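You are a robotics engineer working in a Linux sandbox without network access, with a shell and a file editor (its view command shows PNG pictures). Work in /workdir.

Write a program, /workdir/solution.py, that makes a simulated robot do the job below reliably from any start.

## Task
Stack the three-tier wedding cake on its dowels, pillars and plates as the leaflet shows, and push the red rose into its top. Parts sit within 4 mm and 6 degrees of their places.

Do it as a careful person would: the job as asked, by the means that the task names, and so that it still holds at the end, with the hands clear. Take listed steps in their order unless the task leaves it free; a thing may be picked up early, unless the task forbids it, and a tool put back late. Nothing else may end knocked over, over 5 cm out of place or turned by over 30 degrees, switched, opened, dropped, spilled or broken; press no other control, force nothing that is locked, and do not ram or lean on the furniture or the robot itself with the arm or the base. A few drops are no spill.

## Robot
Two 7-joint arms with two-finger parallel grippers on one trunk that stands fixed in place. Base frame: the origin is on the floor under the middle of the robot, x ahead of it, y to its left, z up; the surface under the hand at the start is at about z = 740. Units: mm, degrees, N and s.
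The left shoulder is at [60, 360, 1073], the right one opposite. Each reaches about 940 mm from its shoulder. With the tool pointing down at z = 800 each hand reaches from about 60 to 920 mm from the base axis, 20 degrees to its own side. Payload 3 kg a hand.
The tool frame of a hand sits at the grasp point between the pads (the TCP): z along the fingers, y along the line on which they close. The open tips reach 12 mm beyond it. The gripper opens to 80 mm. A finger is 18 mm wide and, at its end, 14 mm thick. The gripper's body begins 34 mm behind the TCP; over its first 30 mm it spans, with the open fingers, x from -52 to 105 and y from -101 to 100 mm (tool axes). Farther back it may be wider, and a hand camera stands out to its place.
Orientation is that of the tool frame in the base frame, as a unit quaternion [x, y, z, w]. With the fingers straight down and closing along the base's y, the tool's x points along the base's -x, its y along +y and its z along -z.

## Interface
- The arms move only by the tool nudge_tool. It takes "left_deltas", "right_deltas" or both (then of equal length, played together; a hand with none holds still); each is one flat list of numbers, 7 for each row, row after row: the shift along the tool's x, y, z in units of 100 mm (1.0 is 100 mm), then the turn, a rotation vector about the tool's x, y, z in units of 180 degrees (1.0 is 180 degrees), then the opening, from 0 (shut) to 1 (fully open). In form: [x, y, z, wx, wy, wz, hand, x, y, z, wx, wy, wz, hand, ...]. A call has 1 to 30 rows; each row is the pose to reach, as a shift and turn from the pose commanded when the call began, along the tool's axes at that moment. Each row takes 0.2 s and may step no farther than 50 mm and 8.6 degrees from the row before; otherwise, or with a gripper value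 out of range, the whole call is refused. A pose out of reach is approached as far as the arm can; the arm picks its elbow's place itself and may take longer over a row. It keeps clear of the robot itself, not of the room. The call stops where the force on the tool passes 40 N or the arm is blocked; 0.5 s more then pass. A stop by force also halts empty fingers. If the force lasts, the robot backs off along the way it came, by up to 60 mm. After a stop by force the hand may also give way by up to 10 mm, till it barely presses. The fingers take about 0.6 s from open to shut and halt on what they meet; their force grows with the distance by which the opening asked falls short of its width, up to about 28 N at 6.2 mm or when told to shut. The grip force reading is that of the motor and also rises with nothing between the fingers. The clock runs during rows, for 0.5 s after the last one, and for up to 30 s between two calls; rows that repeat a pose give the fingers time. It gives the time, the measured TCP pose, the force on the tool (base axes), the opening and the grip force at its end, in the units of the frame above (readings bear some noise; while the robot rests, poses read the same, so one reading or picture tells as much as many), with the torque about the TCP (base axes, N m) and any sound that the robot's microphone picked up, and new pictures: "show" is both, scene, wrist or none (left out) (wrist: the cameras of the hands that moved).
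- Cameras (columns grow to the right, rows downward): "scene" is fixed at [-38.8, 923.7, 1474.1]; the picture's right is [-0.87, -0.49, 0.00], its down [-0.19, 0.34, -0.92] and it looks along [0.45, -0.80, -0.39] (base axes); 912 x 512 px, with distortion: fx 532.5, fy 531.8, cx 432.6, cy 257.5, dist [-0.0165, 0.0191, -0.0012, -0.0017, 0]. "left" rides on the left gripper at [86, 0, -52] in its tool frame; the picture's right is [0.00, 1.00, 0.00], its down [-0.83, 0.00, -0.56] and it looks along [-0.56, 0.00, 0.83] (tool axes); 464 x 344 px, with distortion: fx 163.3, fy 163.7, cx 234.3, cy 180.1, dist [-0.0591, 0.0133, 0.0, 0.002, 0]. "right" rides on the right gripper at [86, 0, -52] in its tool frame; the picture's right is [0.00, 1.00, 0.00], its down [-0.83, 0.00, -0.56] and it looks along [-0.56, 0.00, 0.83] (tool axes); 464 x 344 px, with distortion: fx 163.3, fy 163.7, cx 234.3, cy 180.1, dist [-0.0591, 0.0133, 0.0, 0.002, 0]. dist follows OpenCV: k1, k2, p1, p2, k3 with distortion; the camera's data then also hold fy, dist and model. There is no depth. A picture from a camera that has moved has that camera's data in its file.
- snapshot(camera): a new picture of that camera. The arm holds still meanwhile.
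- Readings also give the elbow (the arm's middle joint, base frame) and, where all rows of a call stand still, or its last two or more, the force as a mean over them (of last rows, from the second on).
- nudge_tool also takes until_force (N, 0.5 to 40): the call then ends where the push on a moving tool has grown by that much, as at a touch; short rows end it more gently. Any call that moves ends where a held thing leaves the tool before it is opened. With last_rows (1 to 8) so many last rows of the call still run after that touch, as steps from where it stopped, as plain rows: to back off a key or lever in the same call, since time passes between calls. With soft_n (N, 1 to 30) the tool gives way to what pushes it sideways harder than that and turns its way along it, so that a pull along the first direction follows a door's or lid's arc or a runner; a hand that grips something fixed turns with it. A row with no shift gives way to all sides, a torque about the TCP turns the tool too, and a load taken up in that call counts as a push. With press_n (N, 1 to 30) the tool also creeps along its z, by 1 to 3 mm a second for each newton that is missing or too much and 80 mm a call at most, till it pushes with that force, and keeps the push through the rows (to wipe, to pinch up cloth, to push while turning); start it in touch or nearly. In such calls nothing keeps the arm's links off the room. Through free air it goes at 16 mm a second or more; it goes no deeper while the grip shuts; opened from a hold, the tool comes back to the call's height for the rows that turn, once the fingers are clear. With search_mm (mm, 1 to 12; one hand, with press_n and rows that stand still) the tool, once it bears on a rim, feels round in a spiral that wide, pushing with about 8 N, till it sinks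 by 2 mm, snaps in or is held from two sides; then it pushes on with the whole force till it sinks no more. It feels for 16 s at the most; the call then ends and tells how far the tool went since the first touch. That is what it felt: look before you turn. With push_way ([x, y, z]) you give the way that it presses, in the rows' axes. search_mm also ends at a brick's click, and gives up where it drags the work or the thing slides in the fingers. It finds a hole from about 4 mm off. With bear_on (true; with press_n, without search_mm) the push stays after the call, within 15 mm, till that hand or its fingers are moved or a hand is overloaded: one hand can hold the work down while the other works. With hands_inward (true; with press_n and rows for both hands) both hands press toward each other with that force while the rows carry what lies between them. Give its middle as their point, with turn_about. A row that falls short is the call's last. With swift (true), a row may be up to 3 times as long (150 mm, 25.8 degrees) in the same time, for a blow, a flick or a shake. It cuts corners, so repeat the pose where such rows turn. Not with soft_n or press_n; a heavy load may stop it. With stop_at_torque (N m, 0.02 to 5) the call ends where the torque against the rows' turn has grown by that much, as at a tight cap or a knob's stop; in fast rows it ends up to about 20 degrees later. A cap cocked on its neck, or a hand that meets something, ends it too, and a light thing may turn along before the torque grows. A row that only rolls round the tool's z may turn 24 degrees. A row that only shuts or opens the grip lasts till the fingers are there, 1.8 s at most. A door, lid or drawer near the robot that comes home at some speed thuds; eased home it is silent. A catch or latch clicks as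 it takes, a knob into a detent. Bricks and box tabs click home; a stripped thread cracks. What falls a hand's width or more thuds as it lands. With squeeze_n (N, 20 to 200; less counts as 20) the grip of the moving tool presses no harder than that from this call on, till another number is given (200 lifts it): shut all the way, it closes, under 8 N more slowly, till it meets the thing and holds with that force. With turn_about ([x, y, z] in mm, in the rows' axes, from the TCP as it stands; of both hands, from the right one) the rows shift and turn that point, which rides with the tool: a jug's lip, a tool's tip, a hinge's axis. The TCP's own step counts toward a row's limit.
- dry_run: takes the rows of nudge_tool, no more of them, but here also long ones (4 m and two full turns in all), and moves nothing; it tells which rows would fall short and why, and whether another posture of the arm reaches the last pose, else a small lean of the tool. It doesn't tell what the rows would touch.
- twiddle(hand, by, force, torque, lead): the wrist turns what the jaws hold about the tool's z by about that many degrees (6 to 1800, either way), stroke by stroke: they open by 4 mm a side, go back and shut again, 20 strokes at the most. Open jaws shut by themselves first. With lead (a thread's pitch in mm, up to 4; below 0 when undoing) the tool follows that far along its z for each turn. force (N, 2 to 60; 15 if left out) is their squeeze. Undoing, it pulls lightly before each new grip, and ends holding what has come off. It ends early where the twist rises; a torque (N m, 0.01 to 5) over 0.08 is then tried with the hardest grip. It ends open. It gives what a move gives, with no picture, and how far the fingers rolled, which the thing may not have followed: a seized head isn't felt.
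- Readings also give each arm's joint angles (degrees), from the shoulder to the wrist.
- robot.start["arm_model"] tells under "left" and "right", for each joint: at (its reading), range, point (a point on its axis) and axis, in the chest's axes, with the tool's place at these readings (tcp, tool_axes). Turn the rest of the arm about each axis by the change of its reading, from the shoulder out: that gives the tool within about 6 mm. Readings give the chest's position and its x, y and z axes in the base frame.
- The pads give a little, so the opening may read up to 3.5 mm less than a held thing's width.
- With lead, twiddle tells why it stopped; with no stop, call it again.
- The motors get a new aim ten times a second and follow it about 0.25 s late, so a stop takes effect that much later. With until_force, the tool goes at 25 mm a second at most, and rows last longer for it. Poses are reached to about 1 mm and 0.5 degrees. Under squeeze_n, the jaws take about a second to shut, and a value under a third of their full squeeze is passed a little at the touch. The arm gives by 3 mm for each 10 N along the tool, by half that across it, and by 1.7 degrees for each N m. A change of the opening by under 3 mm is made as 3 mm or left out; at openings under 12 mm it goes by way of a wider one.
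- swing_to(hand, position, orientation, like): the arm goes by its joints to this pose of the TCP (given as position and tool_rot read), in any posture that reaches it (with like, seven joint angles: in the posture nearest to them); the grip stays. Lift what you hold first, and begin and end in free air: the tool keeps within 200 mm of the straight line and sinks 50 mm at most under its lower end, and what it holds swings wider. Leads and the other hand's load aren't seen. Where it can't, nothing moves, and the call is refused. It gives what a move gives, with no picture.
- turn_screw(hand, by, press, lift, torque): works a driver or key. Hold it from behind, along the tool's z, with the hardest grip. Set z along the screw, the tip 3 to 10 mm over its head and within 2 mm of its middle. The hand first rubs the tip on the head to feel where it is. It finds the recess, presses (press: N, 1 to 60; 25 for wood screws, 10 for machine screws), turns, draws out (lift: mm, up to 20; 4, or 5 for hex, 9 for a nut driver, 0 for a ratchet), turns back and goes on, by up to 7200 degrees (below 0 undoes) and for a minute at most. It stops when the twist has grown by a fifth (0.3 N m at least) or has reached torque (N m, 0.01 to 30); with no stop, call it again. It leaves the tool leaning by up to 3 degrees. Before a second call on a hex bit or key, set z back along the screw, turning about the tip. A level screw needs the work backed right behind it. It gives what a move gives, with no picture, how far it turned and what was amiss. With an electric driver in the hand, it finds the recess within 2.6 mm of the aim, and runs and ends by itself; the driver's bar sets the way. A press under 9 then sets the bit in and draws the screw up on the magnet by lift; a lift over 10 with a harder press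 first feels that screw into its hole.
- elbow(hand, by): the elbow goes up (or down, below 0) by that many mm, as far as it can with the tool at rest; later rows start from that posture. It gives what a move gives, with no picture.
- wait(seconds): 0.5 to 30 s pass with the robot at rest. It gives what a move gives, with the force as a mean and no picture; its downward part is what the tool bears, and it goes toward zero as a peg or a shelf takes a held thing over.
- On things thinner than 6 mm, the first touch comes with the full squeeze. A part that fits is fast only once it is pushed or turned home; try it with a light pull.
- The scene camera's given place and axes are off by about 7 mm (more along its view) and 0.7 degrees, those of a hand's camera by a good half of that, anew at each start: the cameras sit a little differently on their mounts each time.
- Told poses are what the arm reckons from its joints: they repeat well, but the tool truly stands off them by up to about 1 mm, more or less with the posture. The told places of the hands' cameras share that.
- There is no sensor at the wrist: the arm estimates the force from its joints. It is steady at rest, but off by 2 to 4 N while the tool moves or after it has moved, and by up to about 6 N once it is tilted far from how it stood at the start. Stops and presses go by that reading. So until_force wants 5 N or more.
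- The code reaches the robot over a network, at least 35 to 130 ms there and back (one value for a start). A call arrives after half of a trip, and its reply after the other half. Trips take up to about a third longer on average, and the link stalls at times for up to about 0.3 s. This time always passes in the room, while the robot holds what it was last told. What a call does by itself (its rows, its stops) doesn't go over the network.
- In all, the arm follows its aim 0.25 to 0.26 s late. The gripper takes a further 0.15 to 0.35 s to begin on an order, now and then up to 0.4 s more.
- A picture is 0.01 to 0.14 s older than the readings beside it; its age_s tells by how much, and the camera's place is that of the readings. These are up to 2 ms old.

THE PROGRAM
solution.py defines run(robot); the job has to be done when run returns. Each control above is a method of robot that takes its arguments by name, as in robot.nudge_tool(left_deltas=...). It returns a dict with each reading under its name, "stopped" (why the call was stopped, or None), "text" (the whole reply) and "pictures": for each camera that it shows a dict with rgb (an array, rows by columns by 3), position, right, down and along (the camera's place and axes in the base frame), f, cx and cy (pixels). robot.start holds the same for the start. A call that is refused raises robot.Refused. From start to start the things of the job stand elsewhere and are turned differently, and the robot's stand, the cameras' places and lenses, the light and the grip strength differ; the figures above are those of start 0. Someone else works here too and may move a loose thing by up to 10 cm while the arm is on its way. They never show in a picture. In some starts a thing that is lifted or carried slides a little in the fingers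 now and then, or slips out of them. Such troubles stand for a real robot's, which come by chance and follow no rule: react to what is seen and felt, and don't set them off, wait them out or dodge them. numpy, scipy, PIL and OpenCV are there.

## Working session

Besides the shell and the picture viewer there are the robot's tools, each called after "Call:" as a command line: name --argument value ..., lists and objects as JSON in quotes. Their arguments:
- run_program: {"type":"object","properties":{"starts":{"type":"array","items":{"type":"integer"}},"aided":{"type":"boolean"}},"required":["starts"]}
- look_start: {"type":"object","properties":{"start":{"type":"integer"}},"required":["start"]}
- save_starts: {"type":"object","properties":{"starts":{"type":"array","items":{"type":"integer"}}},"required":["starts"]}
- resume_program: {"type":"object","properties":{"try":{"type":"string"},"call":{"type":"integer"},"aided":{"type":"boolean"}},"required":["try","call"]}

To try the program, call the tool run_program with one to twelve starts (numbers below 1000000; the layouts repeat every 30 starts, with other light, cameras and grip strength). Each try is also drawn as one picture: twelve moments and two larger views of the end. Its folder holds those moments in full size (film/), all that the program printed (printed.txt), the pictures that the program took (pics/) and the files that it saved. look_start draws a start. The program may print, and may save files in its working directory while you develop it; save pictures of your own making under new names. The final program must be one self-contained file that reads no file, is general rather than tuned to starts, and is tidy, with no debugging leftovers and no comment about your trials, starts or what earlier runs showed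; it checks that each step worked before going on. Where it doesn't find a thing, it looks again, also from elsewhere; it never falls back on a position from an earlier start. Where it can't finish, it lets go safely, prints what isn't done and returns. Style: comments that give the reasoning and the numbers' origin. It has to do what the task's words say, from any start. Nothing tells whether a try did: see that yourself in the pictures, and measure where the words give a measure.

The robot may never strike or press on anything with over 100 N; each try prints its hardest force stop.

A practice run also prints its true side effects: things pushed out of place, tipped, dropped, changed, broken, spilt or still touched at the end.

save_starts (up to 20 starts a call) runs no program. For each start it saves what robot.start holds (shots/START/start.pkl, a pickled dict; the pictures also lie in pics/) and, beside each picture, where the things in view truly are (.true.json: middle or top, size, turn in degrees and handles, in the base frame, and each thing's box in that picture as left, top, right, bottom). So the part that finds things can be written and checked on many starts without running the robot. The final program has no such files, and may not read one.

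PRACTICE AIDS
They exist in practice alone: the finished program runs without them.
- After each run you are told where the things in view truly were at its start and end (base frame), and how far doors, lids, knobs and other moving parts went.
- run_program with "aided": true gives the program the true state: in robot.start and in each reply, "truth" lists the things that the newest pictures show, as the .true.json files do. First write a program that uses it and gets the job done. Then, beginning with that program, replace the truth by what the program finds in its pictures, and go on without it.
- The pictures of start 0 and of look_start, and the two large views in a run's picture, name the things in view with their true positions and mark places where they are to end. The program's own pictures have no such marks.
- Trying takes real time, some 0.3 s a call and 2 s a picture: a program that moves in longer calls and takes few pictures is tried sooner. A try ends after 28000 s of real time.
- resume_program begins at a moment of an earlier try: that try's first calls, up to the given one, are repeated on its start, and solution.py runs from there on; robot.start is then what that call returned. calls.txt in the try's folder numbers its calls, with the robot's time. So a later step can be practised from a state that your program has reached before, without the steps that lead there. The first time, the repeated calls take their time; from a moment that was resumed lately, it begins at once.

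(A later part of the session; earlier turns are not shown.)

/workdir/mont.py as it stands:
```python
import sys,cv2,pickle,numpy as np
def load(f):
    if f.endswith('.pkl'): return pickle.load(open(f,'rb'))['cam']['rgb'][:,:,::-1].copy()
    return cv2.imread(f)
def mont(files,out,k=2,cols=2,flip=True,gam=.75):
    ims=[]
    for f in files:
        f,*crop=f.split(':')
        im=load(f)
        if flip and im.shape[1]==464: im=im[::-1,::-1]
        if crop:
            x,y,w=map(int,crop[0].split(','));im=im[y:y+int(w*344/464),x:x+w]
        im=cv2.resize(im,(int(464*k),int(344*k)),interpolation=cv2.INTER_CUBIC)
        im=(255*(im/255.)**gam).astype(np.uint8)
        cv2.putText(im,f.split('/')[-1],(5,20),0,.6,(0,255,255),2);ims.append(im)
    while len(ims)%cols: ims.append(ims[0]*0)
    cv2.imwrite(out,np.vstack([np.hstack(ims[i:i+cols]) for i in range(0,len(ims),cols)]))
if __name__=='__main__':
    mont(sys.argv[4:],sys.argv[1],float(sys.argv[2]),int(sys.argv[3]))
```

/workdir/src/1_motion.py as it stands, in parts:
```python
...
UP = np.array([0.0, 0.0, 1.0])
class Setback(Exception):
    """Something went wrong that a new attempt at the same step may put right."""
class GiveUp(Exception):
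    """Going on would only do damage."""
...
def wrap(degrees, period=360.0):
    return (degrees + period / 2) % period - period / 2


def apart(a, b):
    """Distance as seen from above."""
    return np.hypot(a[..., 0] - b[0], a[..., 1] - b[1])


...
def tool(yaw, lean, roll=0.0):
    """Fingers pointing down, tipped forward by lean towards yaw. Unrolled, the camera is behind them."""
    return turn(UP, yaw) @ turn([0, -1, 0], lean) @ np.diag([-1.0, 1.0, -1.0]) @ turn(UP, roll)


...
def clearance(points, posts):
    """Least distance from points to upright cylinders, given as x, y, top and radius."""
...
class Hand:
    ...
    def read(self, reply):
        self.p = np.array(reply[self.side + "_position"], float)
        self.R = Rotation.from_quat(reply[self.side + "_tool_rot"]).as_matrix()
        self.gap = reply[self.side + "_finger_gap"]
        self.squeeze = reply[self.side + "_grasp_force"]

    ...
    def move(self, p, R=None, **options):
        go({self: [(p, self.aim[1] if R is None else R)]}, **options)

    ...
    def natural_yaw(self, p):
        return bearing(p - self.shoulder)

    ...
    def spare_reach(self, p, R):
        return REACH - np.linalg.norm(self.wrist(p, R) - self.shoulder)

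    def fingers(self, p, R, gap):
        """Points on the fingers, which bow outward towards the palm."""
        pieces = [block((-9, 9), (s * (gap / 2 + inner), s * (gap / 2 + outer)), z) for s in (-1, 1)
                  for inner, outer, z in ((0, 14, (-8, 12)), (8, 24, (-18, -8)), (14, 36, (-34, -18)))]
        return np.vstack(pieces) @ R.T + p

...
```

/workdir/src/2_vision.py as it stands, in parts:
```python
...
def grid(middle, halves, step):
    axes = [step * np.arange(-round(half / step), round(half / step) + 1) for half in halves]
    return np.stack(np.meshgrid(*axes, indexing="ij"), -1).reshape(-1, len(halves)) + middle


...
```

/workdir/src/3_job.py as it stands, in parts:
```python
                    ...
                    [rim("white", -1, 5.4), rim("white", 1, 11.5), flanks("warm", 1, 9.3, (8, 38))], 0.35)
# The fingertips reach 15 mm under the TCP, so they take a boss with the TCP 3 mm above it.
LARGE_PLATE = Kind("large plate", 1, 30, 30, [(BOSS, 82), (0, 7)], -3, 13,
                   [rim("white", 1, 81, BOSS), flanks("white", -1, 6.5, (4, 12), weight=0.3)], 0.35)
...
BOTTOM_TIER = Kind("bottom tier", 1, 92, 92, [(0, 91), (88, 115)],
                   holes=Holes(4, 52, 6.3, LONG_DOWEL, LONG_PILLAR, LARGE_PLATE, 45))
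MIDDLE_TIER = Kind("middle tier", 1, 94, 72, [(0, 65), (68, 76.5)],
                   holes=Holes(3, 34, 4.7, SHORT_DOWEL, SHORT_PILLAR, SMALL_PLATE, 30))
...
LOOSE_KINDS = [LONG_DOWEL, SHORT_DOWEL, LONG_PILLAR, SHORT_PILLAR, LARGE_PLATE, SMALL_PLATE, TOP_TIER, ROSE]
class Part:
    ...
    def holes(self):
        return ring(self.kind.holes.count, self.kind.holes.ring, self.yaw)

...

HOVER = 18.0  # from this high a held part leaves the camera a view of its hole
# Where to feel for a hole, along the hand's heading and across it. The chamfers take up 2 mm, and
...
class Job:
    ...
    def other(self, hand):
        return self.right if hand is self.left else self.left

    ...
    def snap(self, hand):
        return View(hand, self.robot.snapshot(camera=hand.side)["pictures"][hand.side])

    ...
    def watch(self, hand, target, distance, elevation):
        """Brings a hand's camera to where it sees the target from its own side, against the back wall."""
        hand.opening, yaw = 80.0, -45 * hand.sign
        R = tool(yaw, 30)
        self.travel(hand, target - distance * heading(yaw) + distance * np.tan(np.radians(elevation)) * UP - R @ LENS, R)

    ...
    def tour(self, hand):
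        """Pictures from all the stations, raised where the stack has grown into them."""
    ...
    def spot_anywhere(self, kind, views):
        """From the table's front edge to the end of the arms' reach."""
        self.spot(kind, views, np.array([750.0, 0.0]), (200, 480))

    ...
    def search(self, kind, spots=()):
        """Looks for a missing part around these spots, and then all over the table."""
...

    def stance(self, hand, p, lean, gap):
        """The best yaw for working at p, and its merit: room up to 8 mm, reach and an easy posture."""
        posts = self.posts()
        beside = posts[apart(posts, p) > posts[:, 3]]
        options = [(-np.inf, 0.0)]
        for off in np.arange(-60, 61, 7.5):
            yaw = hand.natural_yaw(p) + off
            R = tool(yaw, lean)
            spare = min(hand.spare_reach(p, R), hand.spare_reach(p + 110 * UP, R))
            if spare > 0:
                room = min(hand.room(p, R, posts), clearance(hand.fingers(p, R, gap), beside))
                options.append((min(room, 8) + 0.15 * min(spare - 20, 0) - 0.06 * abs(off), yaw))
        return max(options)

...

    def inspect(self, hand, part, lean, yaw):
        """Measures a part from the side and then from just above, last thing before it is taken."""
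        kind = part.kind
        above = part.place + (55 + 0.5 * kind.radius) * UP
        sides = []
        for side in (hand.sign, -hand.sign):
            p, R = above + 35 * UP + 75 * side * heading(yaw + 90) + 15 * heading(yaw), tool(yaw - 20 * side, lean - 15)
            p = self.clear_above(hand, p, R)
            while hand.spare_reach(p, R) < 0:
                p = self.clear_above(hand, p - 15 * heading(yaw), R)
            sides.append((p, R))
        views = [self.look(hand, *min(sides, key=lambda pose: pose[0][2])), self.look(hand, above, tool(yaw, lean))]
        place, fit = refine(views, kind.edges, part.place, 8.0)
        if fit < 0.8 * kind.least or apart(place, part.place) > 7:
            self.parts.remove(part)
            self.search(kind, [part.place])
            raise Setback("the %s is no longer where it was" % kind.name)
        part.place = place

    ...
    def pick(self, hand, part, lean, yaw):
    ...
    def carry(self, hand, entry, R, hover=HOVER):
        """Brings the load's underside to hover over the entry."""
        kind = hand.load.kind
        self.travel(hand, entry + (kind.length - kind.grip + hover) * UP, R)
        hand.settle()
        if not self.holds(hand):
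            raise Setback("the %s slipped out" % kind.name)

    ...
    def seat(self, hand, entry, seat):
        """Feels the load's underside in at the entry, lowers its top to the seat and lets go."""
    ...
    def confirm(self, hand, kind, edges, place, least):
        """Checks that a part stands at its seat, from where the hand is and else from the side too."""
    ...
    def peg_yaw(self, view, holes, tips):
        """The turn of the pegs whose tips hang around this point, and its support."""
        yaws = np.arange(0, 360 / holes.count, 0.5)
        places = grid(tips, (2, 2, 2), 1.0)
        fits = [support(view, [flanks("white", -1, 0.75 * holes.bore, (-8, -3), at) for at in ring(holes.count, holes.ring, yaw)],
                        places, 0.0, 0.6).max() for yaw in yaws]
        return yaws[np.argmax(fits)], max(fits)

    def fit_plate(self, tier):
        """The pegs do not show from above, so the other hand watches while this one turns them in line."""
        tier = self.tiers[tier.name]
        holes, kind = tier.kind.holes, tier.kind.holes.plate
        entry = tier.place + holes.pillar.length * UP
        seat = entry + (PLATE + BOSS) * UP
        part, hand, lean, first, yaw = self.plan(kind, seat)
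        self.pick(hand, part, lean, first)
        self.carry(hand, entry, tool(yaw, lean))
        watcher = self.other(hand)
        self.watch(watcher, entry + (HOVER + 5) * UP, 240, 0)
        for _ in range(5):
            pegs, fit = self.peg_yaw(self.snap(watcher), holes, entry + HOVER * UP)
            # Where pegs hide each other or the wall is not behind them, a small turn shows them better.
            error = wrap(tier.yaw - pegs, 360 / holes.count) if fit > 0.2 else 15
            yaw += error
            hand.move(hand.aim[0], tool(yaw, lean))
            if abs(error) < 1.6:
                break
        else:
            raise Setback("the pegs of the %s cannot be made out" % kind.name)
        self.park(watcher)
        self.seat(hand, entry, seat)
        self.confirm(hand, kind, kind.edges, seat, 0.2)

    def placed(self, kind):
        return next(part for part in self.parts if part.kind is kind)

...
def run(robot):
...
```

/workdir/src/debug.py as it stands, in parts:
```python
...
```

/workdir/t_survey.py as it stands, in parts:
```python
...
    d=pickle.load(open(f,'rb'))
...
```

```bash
        tier, plate = self.tiers[MIDDLE_TIER.name], self.placed(LARGE_PLATE)
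        height = MIDDLE_TIER.length
        self.way_back = self.leave_fork
        middles = {}
        for hand in self.hands:
            yaw, lean = FORK[hand.side]
            hand.opening = FORK_GAP
            p, R = self.fork_pose(hand, tier.place + 40 * UP, -15)
            self.travel(hand, lifted(p - 65 * heading(yaw), self.mat + 270), tool(yaw, lean))
            hand.roll(-180 * hand.sign)
            if hand is self.left:
                plate.place, fit = refine([self.look(hand, *self.fork_pose(hand, plate.place + 60 * UP, -15))], LARGE_PLATE.edges, plate.place, 4.0)
            self.measure_tier(tier, self.look(hand, p, R))
            middles[hand] = tier.place - height * UP
        go({hand: [self.fork_pose(hand, middle + 28 * UP, -6)] for hand, middle in middles.items()}, step=25)
        self.fork(middles, -6, -7, 8)
        self.fork(middles, 8, 0, 4)
        self.fork(middles, 9, 14, 3)
        self.snap(self.left)
        way = plate.place - BOSS * UP - middles[self.left]
        self.fork(middles, 9, 78, 10)
        self.fork(middles, 9, way[2] + 41, 15)
        seats = {hand: middle + way for hand, middle in middles.items()}
        self.fork(seats, 9, 41, 15)
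        self.fork(seats, 9, 23, 5)
        self.snap(self.left)
        overhang = np.sqrt(LARGE_PLATE.radius ** 2 - (FORK_GAP / 2) ** 2) - np.sqrt(MIDDLE_TIER.radius ** 2 - (FORK_GAP / 2) ** 2)
        for hand in (self.right, self.left):
            lean = np.radians(FORK[hand.side][1])
            for depth in (7, 5, 3, 1, -3):
                rise = 1.5 + min(18 * np.sin(lean), (overhang + depth) * np.tan(lean))
                aside = min(3.0, 0.5 * (9 - depth)) if hand is self.right else 0.0
                hand.move(*self.fork_pose(hand, seats[hand] + rise * UP, depth, aside), step=1.5, hold=2)
            hand.move(*self.fork_pose(hand, seats[hand] + rise * UP, -20, aside), step=8)
            self.snap(self.left)
        go({hand: [self.fork_pose(hand, seat + 125 * UP, -40)] for hand, seat in seats.items()})
        tier.place, tier.loose = seats[self.left] + height * UP, False
        seen = hole_pattern(self.snap(self.left), MIDDLE_TIER.holes, tier.place[2])
        self.leave_fork()
        if not seen or apart(seen[0], tier.place) > 4:
            raise GiveUp("the middle tier does not sit on its boss")
        tier.place, tier.yaw = seen

    def leave_fork(self):
        self.way_back = None
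        for hand in self.hands:
            yaw, lean = FORK[hand.side]
            if hand.R[2, 0] > 0:
                self.travel(hand, np.array([640, 50 + 200 * hand.sign, self.mat + 340]), tool(0.8 * yaw, 46, 180))
                hand.roll(180 * hand.sign)
            self.park(hand)

    def fit_top_tier(self):
        plate = self.placed(SMALL_PLATE)
        seat = plate.place + (TOP_TIER.length - BOSS) * UP
        part, hand, lean, first, yaw = self.plan(TOP_TIER, seat)
        self.pick(hand, part, lean, first)
        self.carry(hand, plate.place, tool(yaw, lean))
        self.snap(hand)
        self.seat(hand, plate.place, seat)
        self.confirm(hand, TOP_TIER, TOP_TIER.edges, seat, 0.2)

    def fit_rose(self):
        pass

    def persist(self, step, *args):
        for _ in range(4):
            try:
                return step(*args)
            except (Setback, self.robot.Refused) as trouble:
                print("Setback: %s" % trouble)
                self.let_go()
        raise GiveUp("four attempts failed")

    def let_go(self):
        if self.way_back:
            self.way_back()

    def steps(self):
        return [("survey of the table", self.persist, self.survey),
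                ("long dowels", self.fit_all, BOTTOM_TIER, "dowel"),
                ("long pillars", self.fit_all, BOTTOM_TIER, "pillar"),
                ("large plate", self.persist, self.fit_plate, BOTTOM_TIER),
                ("middle tier", self.persist, self.fit_middle_tier),
                ("short dowels", self.fit_all, MIDDLE_TIER, "dowel"),
                ("short pillars", self.fit_all, MIDDLE_TIER, "pillar"),
                ("small plate", self.persist, self.fit_plate, MIDDLE_TIER),
                ("top tier", self.persist, self.fit_top_tier),
                ("rose", self.persist, self.fit_rose)]


def run(robot):
    job = Job(robot)
    steps = job.steps()
    for number, (name, step, *args) in enumerate(steps):
        try:
            step(*args)
        except (GiveUp, Setback, robot.Refused) as trouble:
            print("Gave up: %s. Not done: %s." % (trouble, ", ".join(name for name, *_ in steps[number:])))
            break
        print("Done: %s" % name)
    for hand in job.hands:
        job.park(hand)
E
cat > src/debug.py <<'E'


# ===== development harness =====
import pickle, sys, time, copy, traceback
np.set_printoptions(suppress=True, precision=1, linewidth=220)
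A = np.array
class D: n = 0; clock = 0; truth = None; calls = 0; job = None; last = None
def log(*a):
    with open("log.txt", "a") as f: print("%.0f" % D.clock, *a, file=f)
def caller(k=2):
    f = sys._getframe(k); names = []
    while f and len(names) < 4:
        if f.f_code.co_name not in ("look", "<listcomp>", "wrapped", "<lambda>", "<genexpr>"): names.append(f.f_code.co_name)
        f = f.f_back
    return names
def true_near(p, r=45):
    ts = [t for t in D.truth or [] if apart(A(t["centre"]), p) < r and abs(t["foot_top_z"][1] - p[2]) < 25]
    ts.sort(key=lambda t: apart(A(t["centre"]), p) + abs(t["foot_top_z"][1] - p[2]))
    return ts and "T[%s %s y%.0f t%d z%s]" % (ts[0]["name"], A(ts[0]["centre"][:2]), ts[0]["yaw"], ts[0]["tilt"], A(ts[0]["foot_top_z"])) or ""
class Spy:
    def __init__(s, robot): s.robot, s.start, s.Refused = robot, robot.start, robot.Refused
    def __getattr__(s, k): return getattr(s.robot, k)
    def nudge_tool(s, **k):
        D.calls += 1; o = s.robot.nudge_tool(**k); D.clock = o["clock"]; D.last = o
        if o["stopped"]: log("  stop", caller(4)[:3], o["stopped"][:110])
        return o
    def snapshot(s, camera):
        D.calls += 1; o = s.robot.snapshot(camera=camera); D.truth = o.get("truth"); D.n += 1
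        if camera != "scene":
            h = D.job.left if camera == "left" else D.job.right
            name = "v%03d_%s" % (D.n, caller(3)[0])
            pickle.dump(dict(cam=o["pictures"][camera], o={camera + "_position": h.p, "mount": h.mount, "truth": D.truth, "gap": h.gap, "other": (D.job.other(h).p, D.job.other(h).R)}), open(name + ".pkl", "wb"))
        return o
_refine = refine
def refine(views, edges, near, *a, **k):
    p, fit = _refine(views, edges, near, *a, **k)
    log("  v%d" % D.n, caller()[0], p, "d", p - near, "fit %.2f" % fit, true_near(p + edges[0].at * (caller()[0] == "confirm") - UP * min(0, edges[0].drops.min()) * (caller()[0] == "confirm")))
    return p, fit
_calibrate = calibrate
def calibrate(hand, views, tiers):
    ok = _calibrate(hand, views, tiers); log("calib", hand.side, ok, hand.mount, [(t.place, round(t.yaw, 1)) for t in tiers]); return ok
def spy(name, show):
    f = getattr(Job, name)
    def wrapped(self, *a, **k):
        r = f(self, *a, **k); s = show(self, r, *a)
        if s: log(s)
        return r
    setattr(Job, name, wrapped)
def q(h): return A(D.last[h.side + "_joint angles"]).round().astype(int)
spy("plan", lambda s, r, *a: "plan %s %s %s lean %d yaws %.0f %.0f call %d" % (r[0].kind.name, r[0].place, r[1].side, *r[2:], D.calls))
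spy("pick", lambda s, r, h, *a: "  picked gap %.1f F %.1f q %s" % (h.gap, h.squeeze, q(h)))
spy("carry", lambda s, r, h, *a: "  carried %s gap %.1f F %.1f q %s" % (h.p, h.gap, h.squeeze, q(h)))
spy("feel_down", lambda s, r, h, z: not r and "  felt at %s lag %.1f goal %.1f" % (h.p, h.p[2] - h.aim[0][2], z))
spy("lower", lambda s, r, h, z: not r and "  lower stopped at %s goal %.1f" % (h.p, z))
spy("peg_yaw", lambda s, r, *a: "  v%d pegs %.1f fit %.2f %s" % (D.n, *r, true_near(a[2] + 30 * UP)))
spy("spot", lambda s, r, k, *a: "spot %s missing %d %s" % (k.name, s.missing(k), [p.place[:2].round().tolist() for p in s.parts if p.kind is k]))
_print = print
def print(*a, **k):
    _print(*a, **k)
    if "file" not in k: log("PRINT", *a, "call", D.calls)
def save_state(job, name):
    st = dict(mat=job.mat, fixtures=job.fixtures, mounts=[h.mount for h in job.hands], calls=D.calls,
              parts=[(p.kind.name, p.place, p.yaw, p.loose, {i: k.name for i, k in p.filled.items()}) for p in job.parts])
    pickle.dump(st, open("state_%s.pkl" % name.replace(" ", "_"), "wb"))
def load_state(job, st):
    K = {k.name: k for k in LOOSE_KINDS + [BOTTOM_TIER, MIDDLE_TIER]}
    job.mat, job.fixtures = st["mat"], st["fixtures"]
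    for h, m in zip(job.hands, st["mounts"]): h.mount = m; h.opening = min(80, h.gap)
    for n, place, yaw, loose, filled in st["parts"]:
        p = Part(K[n], place, yaw); p.loose = loose; p.filled = {i: K[k] for i, k in filled.items()}; job.parts.append(p)
        if K[n].holes: job.tiers[n] = p
_Jinit = Job.__init__
def _init(self, robot):
    _Jinit(self, robot); D.job = self
    if STATE: load_state(self, STATE)
Job.__init__ = _init
_steps = Job.steps
def _dsteps(self):
    st = (CUSTOM(self) if CUSTOM else _steps(self))[FIRST:LAST]
    def wrap_step(name, f):
        def g(*a):
            f(*a); save_state(self, name)
        return g
    return [(n, wrap_step(n, f), *a) for n, f, *a in st]
Job.steps = _dsteps
_run = run
STATE = CUSTOM = FIRST = LAST = None
def run(robot):
    if STATE:
        robot.start = {**robot.start, **robot.wait(seconds=0.5)}; D.calls = STATE["calls"] + 1
    t = time.process_time()
    try: _run(Spy(robot))
    except Exception: log(traceback.format_exc()); _print(traceback.format_exc()[-600:])
    log("end cpu %.0f calls %d pics %d" % (time.process_time() - t, D.calls, D.n))
E
cat > build.sh <<'E'
#!/bin/bash
# build.sh            -> final program;  build.sh dev [extra.py] -> with harness
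cd /workdir; cat src/1_motion.py src/2_vision.py src/3_job.py > solution.py
if [ "$1" = dev ]; then cat src/debug.py $2 >> solution.py; fi
python3 -m py_compile solution.py && wc -l solution.py
E
chmod +x build.sh
cat > x1.py <<'E'
def CUSTOM(job):
    def show_plate(tk):
        tier = job.tiers[BOTTOM_TIER.name]; holes = tk.holes; kind = holes.plate
        entry = lifted(tier.place, 902 if tk is BOTTOM_TIER else 1024)
        part, hand, lean, first, yaw = job.plan(kind, entry + 19 * UP)
        job.pick(hand, part, lean, first); job.carry(hand, entry, tool(yaw, lean))
        w = job.other(hand); job.watch(w, entry + 23 * UP, 240, 0)
        for d in (0, -20, -45, 20, 45):
            hand.move(hand.aim[0], tool(yaw + d, lean)); log("turned", yaw + d - first, q(hand)); job.peg_yaw(job.snap(w), holes, entry + HOVER * UP)
        job.park(w); job.let_go()
    def top():
        plate = job.placed(SMALL_PLATE); job.inspect(job.left, plate, 30, 0); job.fit_top_tier()
        t = job.placed(TOP_TIER); t.loose = True; t.place = job.placed(SMALL_PLATE).place + 40 * UP
        seat = job.tiers[BOTTOM_TIER.name].place + 54 * UP
        part, hand, lean, first, yaw = job.plan(TOP_TIER, seat)
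        job.pick(hand, part, lean, first); job.carry(hand, seat - 54 * UP, tool(yaw, lean)); job.lower(hand, seat[2] - 12); part.place = seat; job.release(hand); job.confirm(hand, TOP_TIER, TOP_TIER.edges, seat, 0.1)
    def rose():
        t = job.placed(TOP_TIER)
        part, hand, lean, first, yaw = job.plan(ROSE, t.place + 30 * UP)
        job.pick(hand, part, lean, first); job.snap(hand); job.carry(hand, t.place, tool(yaw, lean)); job.snap(hand)
        w = job.other(hand); job.watch(w, t.place + 15 * UP, 220, 18); job.snap(w); job.watch(w, t.place + 15 * UP, 190, 5); job.snap(w)
    return [("survey", job.survey), ("P", show_plate, BOTTOM_TIER), ("p", show_plate, MIDDLE_TIER), ("top", top), ("rose", rose)]
Job.park_ = Job.park
def run_(robot): pass
E
./build.sh dev x1.py
cat > t_survey.py <<'E'
import sys,os,pickle,numpy as np
exec(''.join(open('src/'+f).read() for f in('1_motion.py','2_vision.py','3_job.py')))
np.set_printoptions(suppress=True,precision=2,linewidth=200);A=np.array
class H:
    def __init__(s):s.mount=np.zeros(6)
def load(f,h=None):
    d=pickle.load(open(f,'rb'))
    if h is None:h=H();h.mount=d['o']['mount']
    h.p=A([x for k,x in d['o'].items() if k.endswith('t_position')][0],float);v=View(h,d['cam']);v.o=d['o'];v.name=f.split('/')[-1][:-4];return v
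if __name__=='__main__':
  import time
  for run in(1,2,4,5):
    j=Job.__new__(Job);j.parts,j.fixtures,j.tiers,j.mat=[],[],{},750.;V=[];t=time.time()
    for s in 'lr':
        h=H();vs=[load(f'runs/023_start{run}/S{s}{i}.pkl',h) for i in range(3)];j.spot_tiers(vs);print(calibrate(h,vs,list(j.tiers.values())),h.mount,[(t.place,round(t.yaw,1)) for t in j.tiers.values()]);V+=vs
    V.append(load(f'runs/023_start{run}/D0a.pkl',h))
    for k in LOOSE_KINDS:j.spot_anywhere(k,V)
    print([(p.kind.name[:7],*p.place[:2].astype(int).tolist()) for p in j.parts],time.time()-t)
E
python3 t_survey.py
```

```text
1097 solution.py
True [ 1.9   3.64 -3.87 -0.18  0.58  0.42] [(array([794.55,  49.72, 841.73]), np.float64(134.9)), (array([699.45, 319.49, 844.4 ]), np.float64(120.0))]
True [ 1.56  2.08 -0.56  0.02  0.19  0.53] [(array([795.6 ,  48.7 , 841.71]), np.float64(134.9)), (array([701.28, 318.66, 843.37]), np.float64(119.7))]
[('bottom ', 795, 48), ('middle ', 701, 318), ('long do', 630, -162), ('long do', 630, -213), ('long do', 633, -261), ('long do', 630, -114), ('short d', 780, -114), ('short d', 828, -114), ('short d', 879, -117), ('long pi', 696, -114), ('long pi', 696, -240), ('long pi', 696, -300), ('long pi', 696, -177), ('short p', 630, 48), ('short p', 630, -12), ('short p', 630, 108), ('large p', 828, -255), ('small p', 861, 375), ('top tie', 867, 240), ('rose', 630, -312)] 16.630038738250732
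True [-1.41 -0.36 -3.07 -0.22  0.12  0.5 ] [(array([794.93,  49.93, 841.1 ]), np.float64(134.9)), (array([700.07, 319.93, 843.69]), np.float64(120.0))]
True [ 5.69 -0.86 -2.05 -0.22 -0.13 -0.07] [(array([794.71,  49.01, 841.29]), np.float64(134.8)), (array([700.07, 319.93, 843.69]), np.float64(120.0))]
[('bottom ', 794, 49), ('middle ', 700, 319), ('long do', 630, -261), ('long do', 630, -165), ('long do', 630, -213), ('long do', 630, -114), ('short d', 777, -114), ('short d', 828, -114), ('short d', 879, -114), ('long pi', 696, -114), ('long pi', 696, -240), ('long pi', 696, -177), ('long pi', 696, -300), ('short p', 630, 48), ('short p', 630, -9), ('short p', 630, 111), ('large p', 828, -252), ('small p', 861, 375), ('top tie', 864, 240), ('rose', 630, -312)] 33.90124177932739
True [ 2.01  0.77 -1.01 -0.24 -0.11 -0.06] [(array([794.75,  48.39, 841.24]), np.float64(134.9)), (array([699.92, 318.25, 843.25]), np.float64(119.9))]
True [ 0.94  4.5   2.16 -0.04 -0.23  0.2 ] [(array([795.  ,  49.01, 841.65]), np.float64(134.9)), (array([700.52, 319.54, 843.2 ]), np.float64(119.8))]
[('bottom ', 795, 49), ('middle ', 700, 319), ('long do', 630, -162), ('long do', 630, -213), ('long do', 630, -114), ('long do', 633, -261), ('short d', 777, -114), ('short d', 828, -114), ('short d', 876, -114), ('long pi', 696, -117), ('long pi', 696, -177), ('long pi', 696, -300), ('long pi', 696, -240), ('short p', 630, -12), ('short p', 630, 108), ('short p', 630, 48), ('large p', 828, -255), ('small p', 858, 372), ('top tie', 864, 237), ('rose', 630, -312)] 44.6626832485199
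True [-1.34 -2.79 -1.49 -0.47  0.84 -0.12] [(array([795.34,  49.35, 841.76]), np.float64(135.0)), (array([700.11, 319.22, 844.39]), np.float64(120.1))]
True [ 1.56  1.24  4.37 -0.13  0.32 -0.14] [(array([794.69,  49.22, 841.41]), np.float64(134.9)), (array([699.74, 318.03, 843.82]), np.float64(119.8))]
[('bottom ', 794, 49), ('middle ', 699, 318), ('long do', 630, -165), ('long do', 630, -210), ('long do', 630, -114), ('long do', 633, -261), ('short d', 780, -114), ('short d', 828, -114), ('short d', 876, -114), ('long pi', 696, -117), ('long pi', 696, -177), ('long pi', 696, -240), ('long pi', 696, -300), ('short p', 630, 108), ('short p', 630, -12), ('short p', 630, 48), ('large p', 828, -255), ('small p', 861, 375), ('top tie', 867, 240), ('rose', 630, -312)] 29.742807626724243
```

Call:
run_program --starts '[7,8]' --aided true

```text
start 7: the program ran to its end; ended at 100 s after 37 calls; force stops 0; side effects: none; picture: runs/025_start7/film.png
truly, at the start (base frame, mm): bottom cake tier middle [795.0, 50.0, 796.0], turned -90.0 degrees; long cake dowel middle [630.0, -115.0, 814.0], turned -90.0 degrees; long cake pillar middle [697.0, -115.0, 780.0], turned -90.0 degrees; long cake dowel middle [630.0, -163.0, 814.0], turned -90.0 degrees; long cake pillar middle [697.0, -177.0, 780.0], turned -90.0 degrees; long cake dowel middle [630.0, -211.0, 814.0], turned -90.0 degrees; long cake pillar middle [697.0, -239.0, 780.0], turned -90.0 degrees; long cake dowel middle [630.0, -259.0, 814.0], turned -90.0 degrees; long cake pillar middle [697.0, -301.0, 780.0], turned -90.0 degrees; large separator plate middle [830.0, -255.0, 765.0], turned -90.0 degrees; middle cake tier middle [700.0, 320.0, 808.0], turned -90.0 degrees; short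 cake dowel middle [780.0, -115.0, 797.0], turned -90.0 degrees; short cake pillar middle [630.0, 110.0, 772.0], turned -90.0 degrees; short cake dowel middle [830.0, -115.0, 797.0], turned -90.0 degrees; short cake pillar middle [630.0, 50.0, 772.0], turned -90.0 degrees; short cake dowel middle [880.0, -115.0, 797.0], turned -90.0 degrees
truly, at the end (base frame, mm): bottom cake tier middle [795.0, 50.0, 796.0], turned -90.0 degrees; long cake dowel middle [630.0, -115.0, 814.0], turned -90.0 degrees; long cake pillar middle [697.0, -115.0, 780.0], turned -90.0 degrees; long cake dowel middle [630.0, -163.0, 814.0], turned -90.0 degrees; long cake pillar middle [697.0, -177.0, 780.0], turned -90.0 degrees; long cake dowel middle [630.0, -211.0, 814.0], turned -90.0 degrees; long cake pillar middle [697.0, -239.0, 780.0], turned -90.0 degrees; long cake dowel middle [630.0, -259.0, 814.0], turned -90.0 degrees; long cake pillar middle [697.0, -301.0, 780.0], turned -90.0 degrees; large separator plate middle [804.0, 48.0, 857.0], turned -140.0 degrees; middle cake tier middle [700.0, 320.0, 808.0], turned -90.0 degrees; short cake dowel middle [780.0, -115.0, 797.0], turned -90.0 degrees; short cake pillar middle [630.0, 110.0, 772.0], turned -90.0 degrees; short cake dowel middle [830.0, -115.0, 797.0], turned -90.0 degrees; short cake pillar middle [630.0, 50.0, 772.0], turned -90.0 degrees; short cake dowel middle [880.0, -115.0, 797.0], turned -90.0 degrees
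Done: survey
Gave up: stopped in row 4 (right hand): the held thing left the tool; the commanded pose is now the measured one. Not done: P, p, top, rose.

start 8: the program ran to its end; ended at 98 s after 36 calls; force stops 0; side effects: large separator is still touched; picture: runs/025_start8/film.png
truly, at the start (base frame, mm): bottom cake tier middle [795.0, 50.0, 796.0], turned -90.0 degrees; long cake dowel middle [630.0, -115.0, 814.0], turned -90.0 degrees; long cake pillar middle [697.0, -115.0, 780.0], turned -90.0 degrees; long cake dowel middle [630.0, -163.0, 814.0], turned -90.0 degrees; long cake pillar middle [697.0, -177.0, 780.0], turned -90.0 degrees; long cake dowel middle [630.0, -211.0, 814.0], turned -90.0 degrees; long cake pillar middle [697.0, -239.0, 780.0], turned -90.0 degrees; long cake dowel middle [630.0, -259.0, 814.0], turned -90.0 degrees; long cake pillar middle [697.0, -301.0, 780.0], turned -90.0 degrees; large separator plate middle [830.0, -255.0, 765.0], turned -90.0 degrees; middle cake tier middle [700.0, 320.0, 808.0], turned -90.0 degrees; short cake dowel middle [780.0, -115.0, 797.0], turned -90.0 degrees; short cake pillar middle [630.0, 110.0, 772.0], turned -90.0 degrees; short cake dowel middle [830.0, -115.0, 797.0], turned -90.0 degrees; short cake pillar middle [630.0, 50.0, 772.0], turned -90.0 degrees; short cake dowel middle [880.0, -115.0, 797.0], turned -90.0 degrees
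truly, at the end (base frame, mm): bottom cake tier middle [795.0, 50.0, 796.0], turned -90.0 degrees; long cake dowel middle [630.0, -115.0, 814.0], turned -90.0 degrees; long cake pillar middle [697.0, -115.0, 780.0], turned -90.0 degrees; long cake dowel middle [630.0, -163.0, 814.0], turned -90.0 degrees; long cake pillar middle [697.0, -177.0, 780.0], turned -90.0 degrees; long cake dowel middle [630.0, -211.0, 814.0], turned -90.0 degrees; long cake pillar middle [697.0, -239.0, 780.0], turned -90.0 degrees; long cake dowel middle [630.0, -259.0, 814.0], turned -90.0 degrees; long cake pillar middle [697.0, -301.0, 780.0], turned -90.0 degrees; large separator plate middle [472.0, -381.0, 1062.0], turned -132.0 degrees; middle cake tier middle [700.0, 320.0, 808.0], turned -90.0 degrees; short cake dowel middle [780.0, -115.0, 797.0], turned -90.0 degrees; short cake pillar middle [630.0, 110.0, 772.0], turned -90.0 degrees; short cake dowel middle [830.0, -115.0, 797.0], turned -90.0 degrees; short cake pillar middle [630.0, 50.0, 772.0], turned -90.0 degrees; short cake dowel middle [880.0, -115.0, 797.0], turned -90.0 degrees
Done: survey
Gave up: the right arm fell short. Not done: P, p, top, rose.
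```

```bash
cd /workdir; for s in 7 8; do cut -c1-200 runs/025_start$s/log.txt; done; R=runs/025_start7; Q=runs/025_start8; ls $R $Q | grep ^v | tr '\n' ' '; python3 mont.py v/a.png 1.3 3 $R/v001* $R/v005* $(ls $R/v01[1-9]* $Q/v01[1-9]* | head -7)
```

```text
14 calib left True [ 3.  -0.2  5.3 -0.4 -0.1 -0.4] [(array([795.3,  50. , 841.7]), np.float64(135.1)), (array([699.7, 319.9, 844.1]), np.float64(120.1))]
32 calib right True [ 2.7 -2.2 -0.  -0.3 -0.1 -0. ] [(array([795.1,  49.5, 841.7]), np.float64(134.9)), (array([700.7, 320.5, 843.6]), np.float64(120.1))]
32 spot long dowel missing 0 [[630.0, -258.0], [630.0, -162.0], [630.0, -111.0], [630.0, -210.0]]
32 spot short dowel missing 0 [[780.0, -114.0], [828.0, -114.0], [876.0, -114.0]]
32 spot long pillar missing 0 [[696.0, -114.0], [696.0, -300.0], [696.0, -240.0], [696.0, -177.0]]
32 spot short pillar missing 0 [[630.0, -9.0], [630.0, 111.0], [630.0, 51.0]]
32 spot large plate missing 0 [[828.0, -255.0]]
32 spot small plate missing 0 [[858.0, 375.0]]
32 spot top tier missing 0 [[867.0, 240.0]]
32 spot rose missing 0 [[630.0, -312.0]]
32 PRINT Done: survey call 18
32 plan large plate [ 828.  -255.   779.6] right lean 30 yaws 45 29 call 18
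70   v10 inspect [ 829.9 -255.3  779.6] d [ 1.9 -0.3  0. ] fit 0.51 T[large separator plate [ 830. -255.] y-90 t0 z[750. 780.]]
77   picked gap 13.0 F 38.2 q [-16  56  27  86   1  20 -50]
82   carried [795.3  49.7 952.7] gap 12.8 F 38.1 q [25 49  6 73 -8 29  4]
86 turned -16.162894753404025 [24 49  6 73 -8 29  4]
86   v11 pegs 28.5 fit 0.62 T[large separator plate [795.  49.] y-106 t0 z[914. 945.]]
89 turned -36.162894753404025 [ 25  50   7  70 -28  35  38]
89   v12 pegs 8.5 fit 0.54 T[large separator plate [795.  49.] y-126 t1 z[913. 946.]]
92   stop ['go', 'move', 'show_plate'] stopped in row 4 (right hand): the held thing left the tool; the commanded pose is now the measured one
92 PRINT Gave up: stopped in row 4 (right hand): the held thing left the tool; the commanded pose is now the measured one. Not done: P, p, top, rose. call 35
100 end cpu 36 calls 37 pics 12
14 calib left True [-1.2  3.1  8.2  0.1  0.1 -0.2] [(array([795.8,  49.9, 841.9]), np.float64(135.0)), (array([700.4, 320.1, 844.2]), np.float64(120.1))]
32 calib right True [-1.3 -1.5 -4.6 -0.3 -0.5 -0. ] [(array([795. ,  49.6, 841.7]), np.float64(134.9)), (array([700.2, 317.8, 844.8]), np.float64(119.9))]
32 spot long dowel missing 0 [[630.0, -258.0], [630.0, -210.0], [630.0, -162.0], [630.0, -111.0]]
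32 spot short dowel missing 0 [[780.0, -114.0], [828.0, -114.0], [879.0, -114.0]]
32 spot long pillar missing 0 [[699.0, -114.0], [696.0, -177.0], [696.0, -300.0], [696.0, -240.0]]
32 spot short pillar missing 0 [[630.0, 48.0], [630.0, -9.0], [630.0, 111.0]]
32 spot large plate missing 0 [[828.0, -255.0]]
32 spot small plate missing 0 [[861.0, 375.0]]
32 spot top tier missing 0 [[867.0, 240.0]]
32 spot rose missing 0 [[630.0, -312.0]]
32 PRINT Done: survey call 18
32 plan large plate [ 828.  -255.   780.3] right lean 30 yaws 45 29 call 18
69   v10 inspect [ 829.5 -255.5  780.3] d [ 1.5 -0.5  0. ] fit 0.64 T[large separator plate [ 830. -255.] y-90 t0 z[750. 780.]]
75   picked gap 13.0 F 34.9 q [-15  56  26  86   2  19 -51]
79   carried [795.4  48.8 952.4] gap 13.0 F 34.8 q [25 49  6 73 -8 28  4]
84 turned -16.15422858912444 [25 49  6 73 -8 28  4]
84   v11 pegs 29.0 fit 0.77 T[large separator plate [795.  49.] y-106 t0 z[918. 949.]]
87 turned -36.15422858912444 [ 26  50   6  70 -26  35  37]
87   v12 pegs 9.5 fit 0.67 T[large separator plate [796.  49.] y-126 t0 z[918. 949.]]
90 PRINT Gave up: the right arm fell short. Not done: P, p, top, rose. call 34
98 end cpu 38 calls 36 pics 12
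v001_tour.pkl v002_tour.pkl v003_tour.pkl v004_tour.pkl v005_tour.pkl v006_tour.pkl v007_tour.pkl v008_tour.pkl v009_inspect.pkl v010_inspect.pkl v011_show_plate.pkl v012_show_plate.pkl v001_tour.pkl v002_tour.pkl v003_tour.pkl v004_tour.pkl v005_tour.pkl v006_tour.pkl v007_tour.pkl v008_tour.pkl v009_inspect.pkl v010_inspect.pkl v011_show_plate.pkl v012_show_plate.pkl 
```

View /workdir/v/a.png

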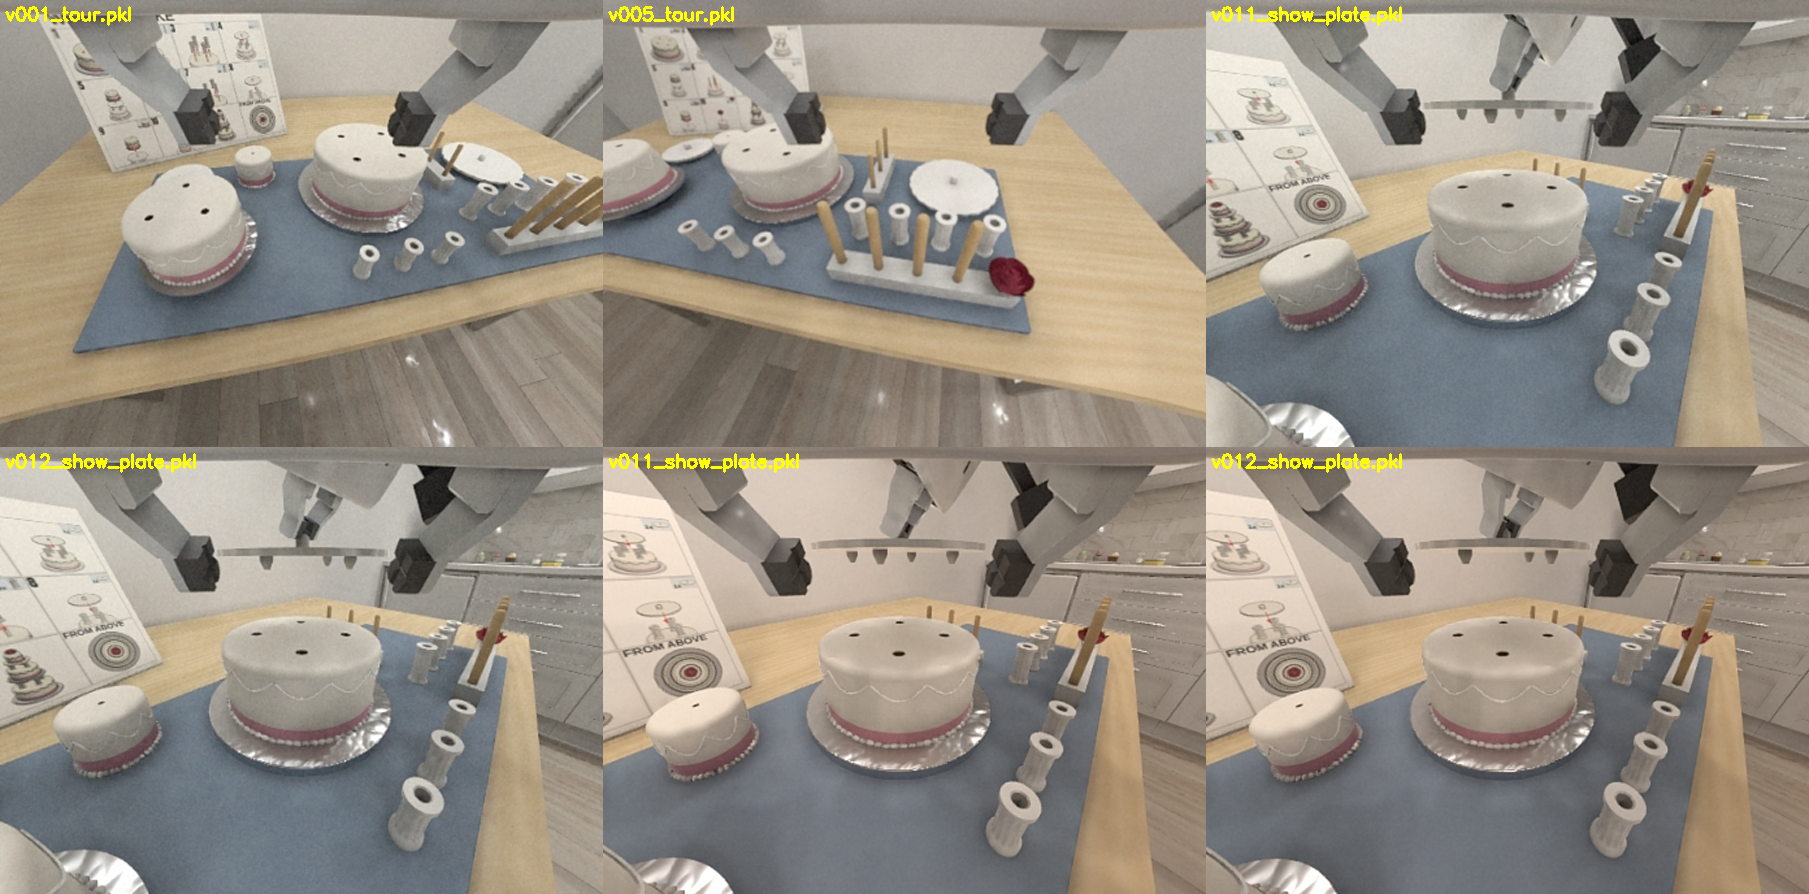

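```bash
cd /workdir; python3 - <<'E'
s=open('src/3_job.py').read()
def rep(a,b,n=1):
    global s
    assert s.count(a)>=1,a
    s=s.replace(a,b)
rep("so they take a boss with the TCP 3 mm above it.","so they take all of a boss with the TCP just above it.")
rep("(0, 7)], -3, 13","(0, 7)], -1.5, 14")
i=s.index("    def stance(");j=s.index("    def inspect(")
s=s[:i]+'''    def merits(self, hand, p, lean, gap):
        """How well the hand can work at p with each of the YAWS: room up to 8 mm, reach and posture."""
        posts = self.posts()
        beside = posts[apart(posts, p) > posts[:, 3]]
        merits = np.full(len(YAWS), -100.0)
        for i, yaw in enumerate(YAWS):
            R, off = tool(yaw, lean), abs(yaw - hand.natural_yaw(p))
            spare = min(hand.spare_reach(p, R), hand.spare_reach(p + 110 * UP, R))
            if spare > 0 and off < 62:
                room = min(hand.room(p, R, posts), clearance(hand.fingers(p, R, gap), beside))
                merits[i] = min(room, 8) + 0.15 * min(spare - 20, 0) - 0.06 * off
        return merits

    def plan(self, kind, seat, turning=0.01):
        """Which loose part, hand, lean and two yaws bring a part's top to this seat best.

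        The lean gives the reach and has to stay, or the part would tip. The yaw may change on the
        way, at a cost of "turning" for each degree.
        """
        self.search(kind)
        options = []
        for hand in self.hands:
            for lean in (30, 25, 35):
                there = self.merits(hand, seat - kind.grip * UP, lean, kind.width + 10)
                for part in self.parts:
                    if part.kind is kind and part.loose:
                        here = self.merits(hand, part.place - kind.grip * UP, lean, min(kind.width + 14, 80))[:, None]
                        merit = np.minimum(here, there) + 0.3 * np.maximum(here, there) - turning * abs(YAWS[:, None] - YAWS)
                        best = np.unravel_index(merit.argmax(), merit.shape)
                        options.append((merit[best] - 0.1 * abs(lean - 30), part, hand, lean, *YAWS[list(best)]))
        if not options:
            raise Setback("no %s is to be seen standing on the table" % kind.name)
        merit, *choice = max(options, key=lambda option: option[0])
        if merit < -6:
            raise GiveUp("no hand has the reach and the room for a %s" % kind.name)
        return choice

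'''+s[j:]
rep("HOVER = 18.0","YAWS = np.arange(-90, 91, 7.5)\nHOVER = 18.0")
rep('''        places = grid(tips, (2, 2, 2), 1.0)''','''        places = grid(tips - 2 * UP, (1.5, 1.5, 4.5), 1.5)''')
i=s.index("        part, hand, lean, first, yaw = self.plan(kind, seat)\n        self.pick(hand, part, lean, first)\n        self.carry(hand, entry, tool(yaw, lean))\n        watcher");j=s.index("    def placed(")
s=s[:i]+'''        part, hand, lean, first, yaw = self.plan(kind, seat, turning=0.2)
        self.pick(hand, part, lean, first)
        self.carry(hand, entry, tool(yaw, lean))
        watcher, period = self.other(hand), 360 / holes.count
        self.watch(watcher, entry + (HOVER + 5) * UP, 300, 0)
        for _ in range(5):
            pegs, fit = self.peg_yaw(self.snap(watcher), holes, entry + HOVER * UP)
            # Where pegs hide each other, a small turn shows them better.
            error = wrap(tier.yaw - pegs, period) if fit > 0.25 else 15
            yaw += error if abs(error) < 5 else wrap(yaw + error - hand.natural_yaw(seat), period) + hand.natural_yaw(seat) - yaw
            hand.move(hand.aim[0], tool(yaw, lean))
            if abs(error) < 1.6:
                break
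        else:
            raise Setback("the pegs of the %s cannot be made out" % kind.name)
        self.seat(hand, entry, seat)
        self.confirm(hand, kind, kind.edges, seat, 0.2)

'''+s[j:]
open('src/3_job.py','w').write(s)
s=open('x1.py').read()
rep("240, 0)","300, 0)");rep("(0, -20, -45, 20, 45)","(0, -40, 40)");rep("entry + 19 * UP)","entry + 19 * UP, .2)");rep("hand.move(hand.aim[0], tool(yaw + d, lean)); log(\"turned\", yaw + d - first","y = hand.natural_yaw(entry) + d * (1 if tk is BOTTOM_TIER else 1.4); hand.move(hand.aim[0], tool(y, lean)); log(\"turned\", y - first")
rep('''[("survey", job.survey), ("P", show_plate, BOTTOM_TIER), ("p", show_plate, MIDDLE_TIER), ("top", top), ("rose", rose)]''','''[("survey", job.survey), ("p", show_plate, MIDDLE_TIER), ("top", top), ("rose", rose)]''')
rep("job.snap(w); job.watch(w, t.place + 15 * UP, 190, 5); job.snap(w)","job.snap(w); job.watch(w, t.place + 15 * UP, 260, 12); job.snap(w); D.calls; job.park = lambda h: None")
open('x1.py','w').write(s)
E
./build.sh dev x1.py
cat > t_prof.py <<'E'
exec(open('t_survey.py').read().split("if __name__")[0])
import glob,cProfile,pstats
V=[load(f) for f in sorted(glob.glob('runs/025_start7/v*tour.pkl'))]
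j=Job.__new__(Job);j.parts,j.fixtures,j.tiers,j.mat=[],[],{},750.
cProfile.run('for k in LOOSE_KINDS[:4]:j.spot_anywhere(k,V)','/tmp/p');pstats.Stats('/tmp/p').sort_stats('tottime').print_stats(7)
E
python3 t_prof.py | tail -14
```

```text
1098 solution.py

   Ordered by: internal time
   List reduced from 105 to 7 due to restriction <7>

   ncalls  tottime  percall  cumtime  percall filename:lineno(function)
      288   13.207    0.046   13.330    0.046 <string>:267(project)
       32    7.728    0.241   29.811    0.932 <string>:316(support)
      576    1.953    0.003    1.953    0.003 {remap}
      386    1.221    0.003    1.221    0.003 {method 'astype' of 'numpy.ndarray' objects}
      202    1.198    0.006    1.198    0.006 {method 'reduce' of 'numpy.ufunc' objects}
```

Call:
run_program --starts '[8]' --aided true

```text
start 8: the program ran to its end; ended at 14 s after 9 calls; force stops 0; side effects: none; picture: runs/026_start8/film.png
truly, at the start (base frame, mm): bottom cake tier middle [795.0, 50.0, 796.0], turned -90.0 degrees; long cake dowel middle [630.0, -115.0, 814.0], turned -90.0 degrees; long cake pillar middle [697.0, -115.0, 780.0], turned -90.0 degrees; long cake dowel middle [630.0, -163.0, 814.0], turned -90.0 degrees; long cake pillar middle [697.0, -177.0, 780.0], turned -90.0 degrees; long cake dowel middle [630.0, -211.0, 814.0], turned -90.0 degrees; long cake pillar middle [697.0, -239.0, 780.0], turned -90.0 degrees; long cake dowel middle [630.0, -259.0, 814.0], turned -90.0 degrees; long cake pillar middle [697.0, -301.0, 780.0], turned -90.0 degrees; large separator plate middle [830.0, -255.0, 765.0], turned -90.0 degrees; middle cake tier middle [700.0, 320.0, 808.0], turned -90.0 degrees; short cake dowel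 middle [780.0, -115.0, 797.0], turned -90.0 degrees; short cake pillar middle [630.0, 110.0, 772.0], turned -90.0 degrees; short cake dowel middle [830.0, -115.0, 797.0], turned -90.0 degrees; short cake pillar middle [630.0, 50.0, 772.0], turned -90.0 degrees; short cake dowel middle [880.0, -115.0, 797.0], turned -90.0 degrees
truly, at the end (base frame, mm): bottom cake tier middle [795.0, 50.0, 796.0], turned -90.0 degrees; long cake dowel middle [630.0, -115.0, 814.0], turned -90.0 degrees; long cake pillar middle [697.0, -115.0, 780.0], turned -90.0 degrees; long cake dowel middle [630.0, -163.0, 814.0], turned -90.0 degrees; long cake pillar middle [697.0, -177.0, 780.0], turned -90.0 degrees; long cake dowel middle [630.0, -211.0, 814.0], turned -90.0 degrees; long cake pillar middle [697.0, -239.0, 780.0], turned -90.0 degrees; long cake dowel middle [630.0, -259.0, 814.0], turned -90.0 degrees; long cake pillar middle [697.0, -301.0, 780.0], turned -90.0 degrees; large separator plate middle [830.0, -255.0, 765.0], turned -90.0 degrees; middle cake tier middle [700.0, 320.0, 808.0], turned -90.0 degrees; short cake dowel middle [780.0, -115.0, 797.0], turned -90.0 degrees; short cake pillar middle [630.0, 110.0, 772.0], turned -90.0 degrees; short cake dowel middle [830.0, -115.0, 797.0], turned -90.0 degrees; short cake pillar middle [630.0, 50.0, 772.0], turned -90.0 degrees; short cake pillar middle [630.0, -10.0, 772.0], turned -90.0 degrees
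solution.py", line 358, in hole_pattern
    points = view.at_height(view.dots(), z)
                            ~~~~~~~~~^^
  File "solution.py", line 298, in dots
    found.append([np.average(axis, weights=weight) for axis in np.mgrid[box][::-1]])
                  ~~~~~~~~~~^^^^^^^^^^^^^^^^^^^^^^
    raise ZeroDivisionError(
        "Weights sum to zero, can't be normalized")
ZeroDivisionError: Weights sum to zero, can't be normalized
```

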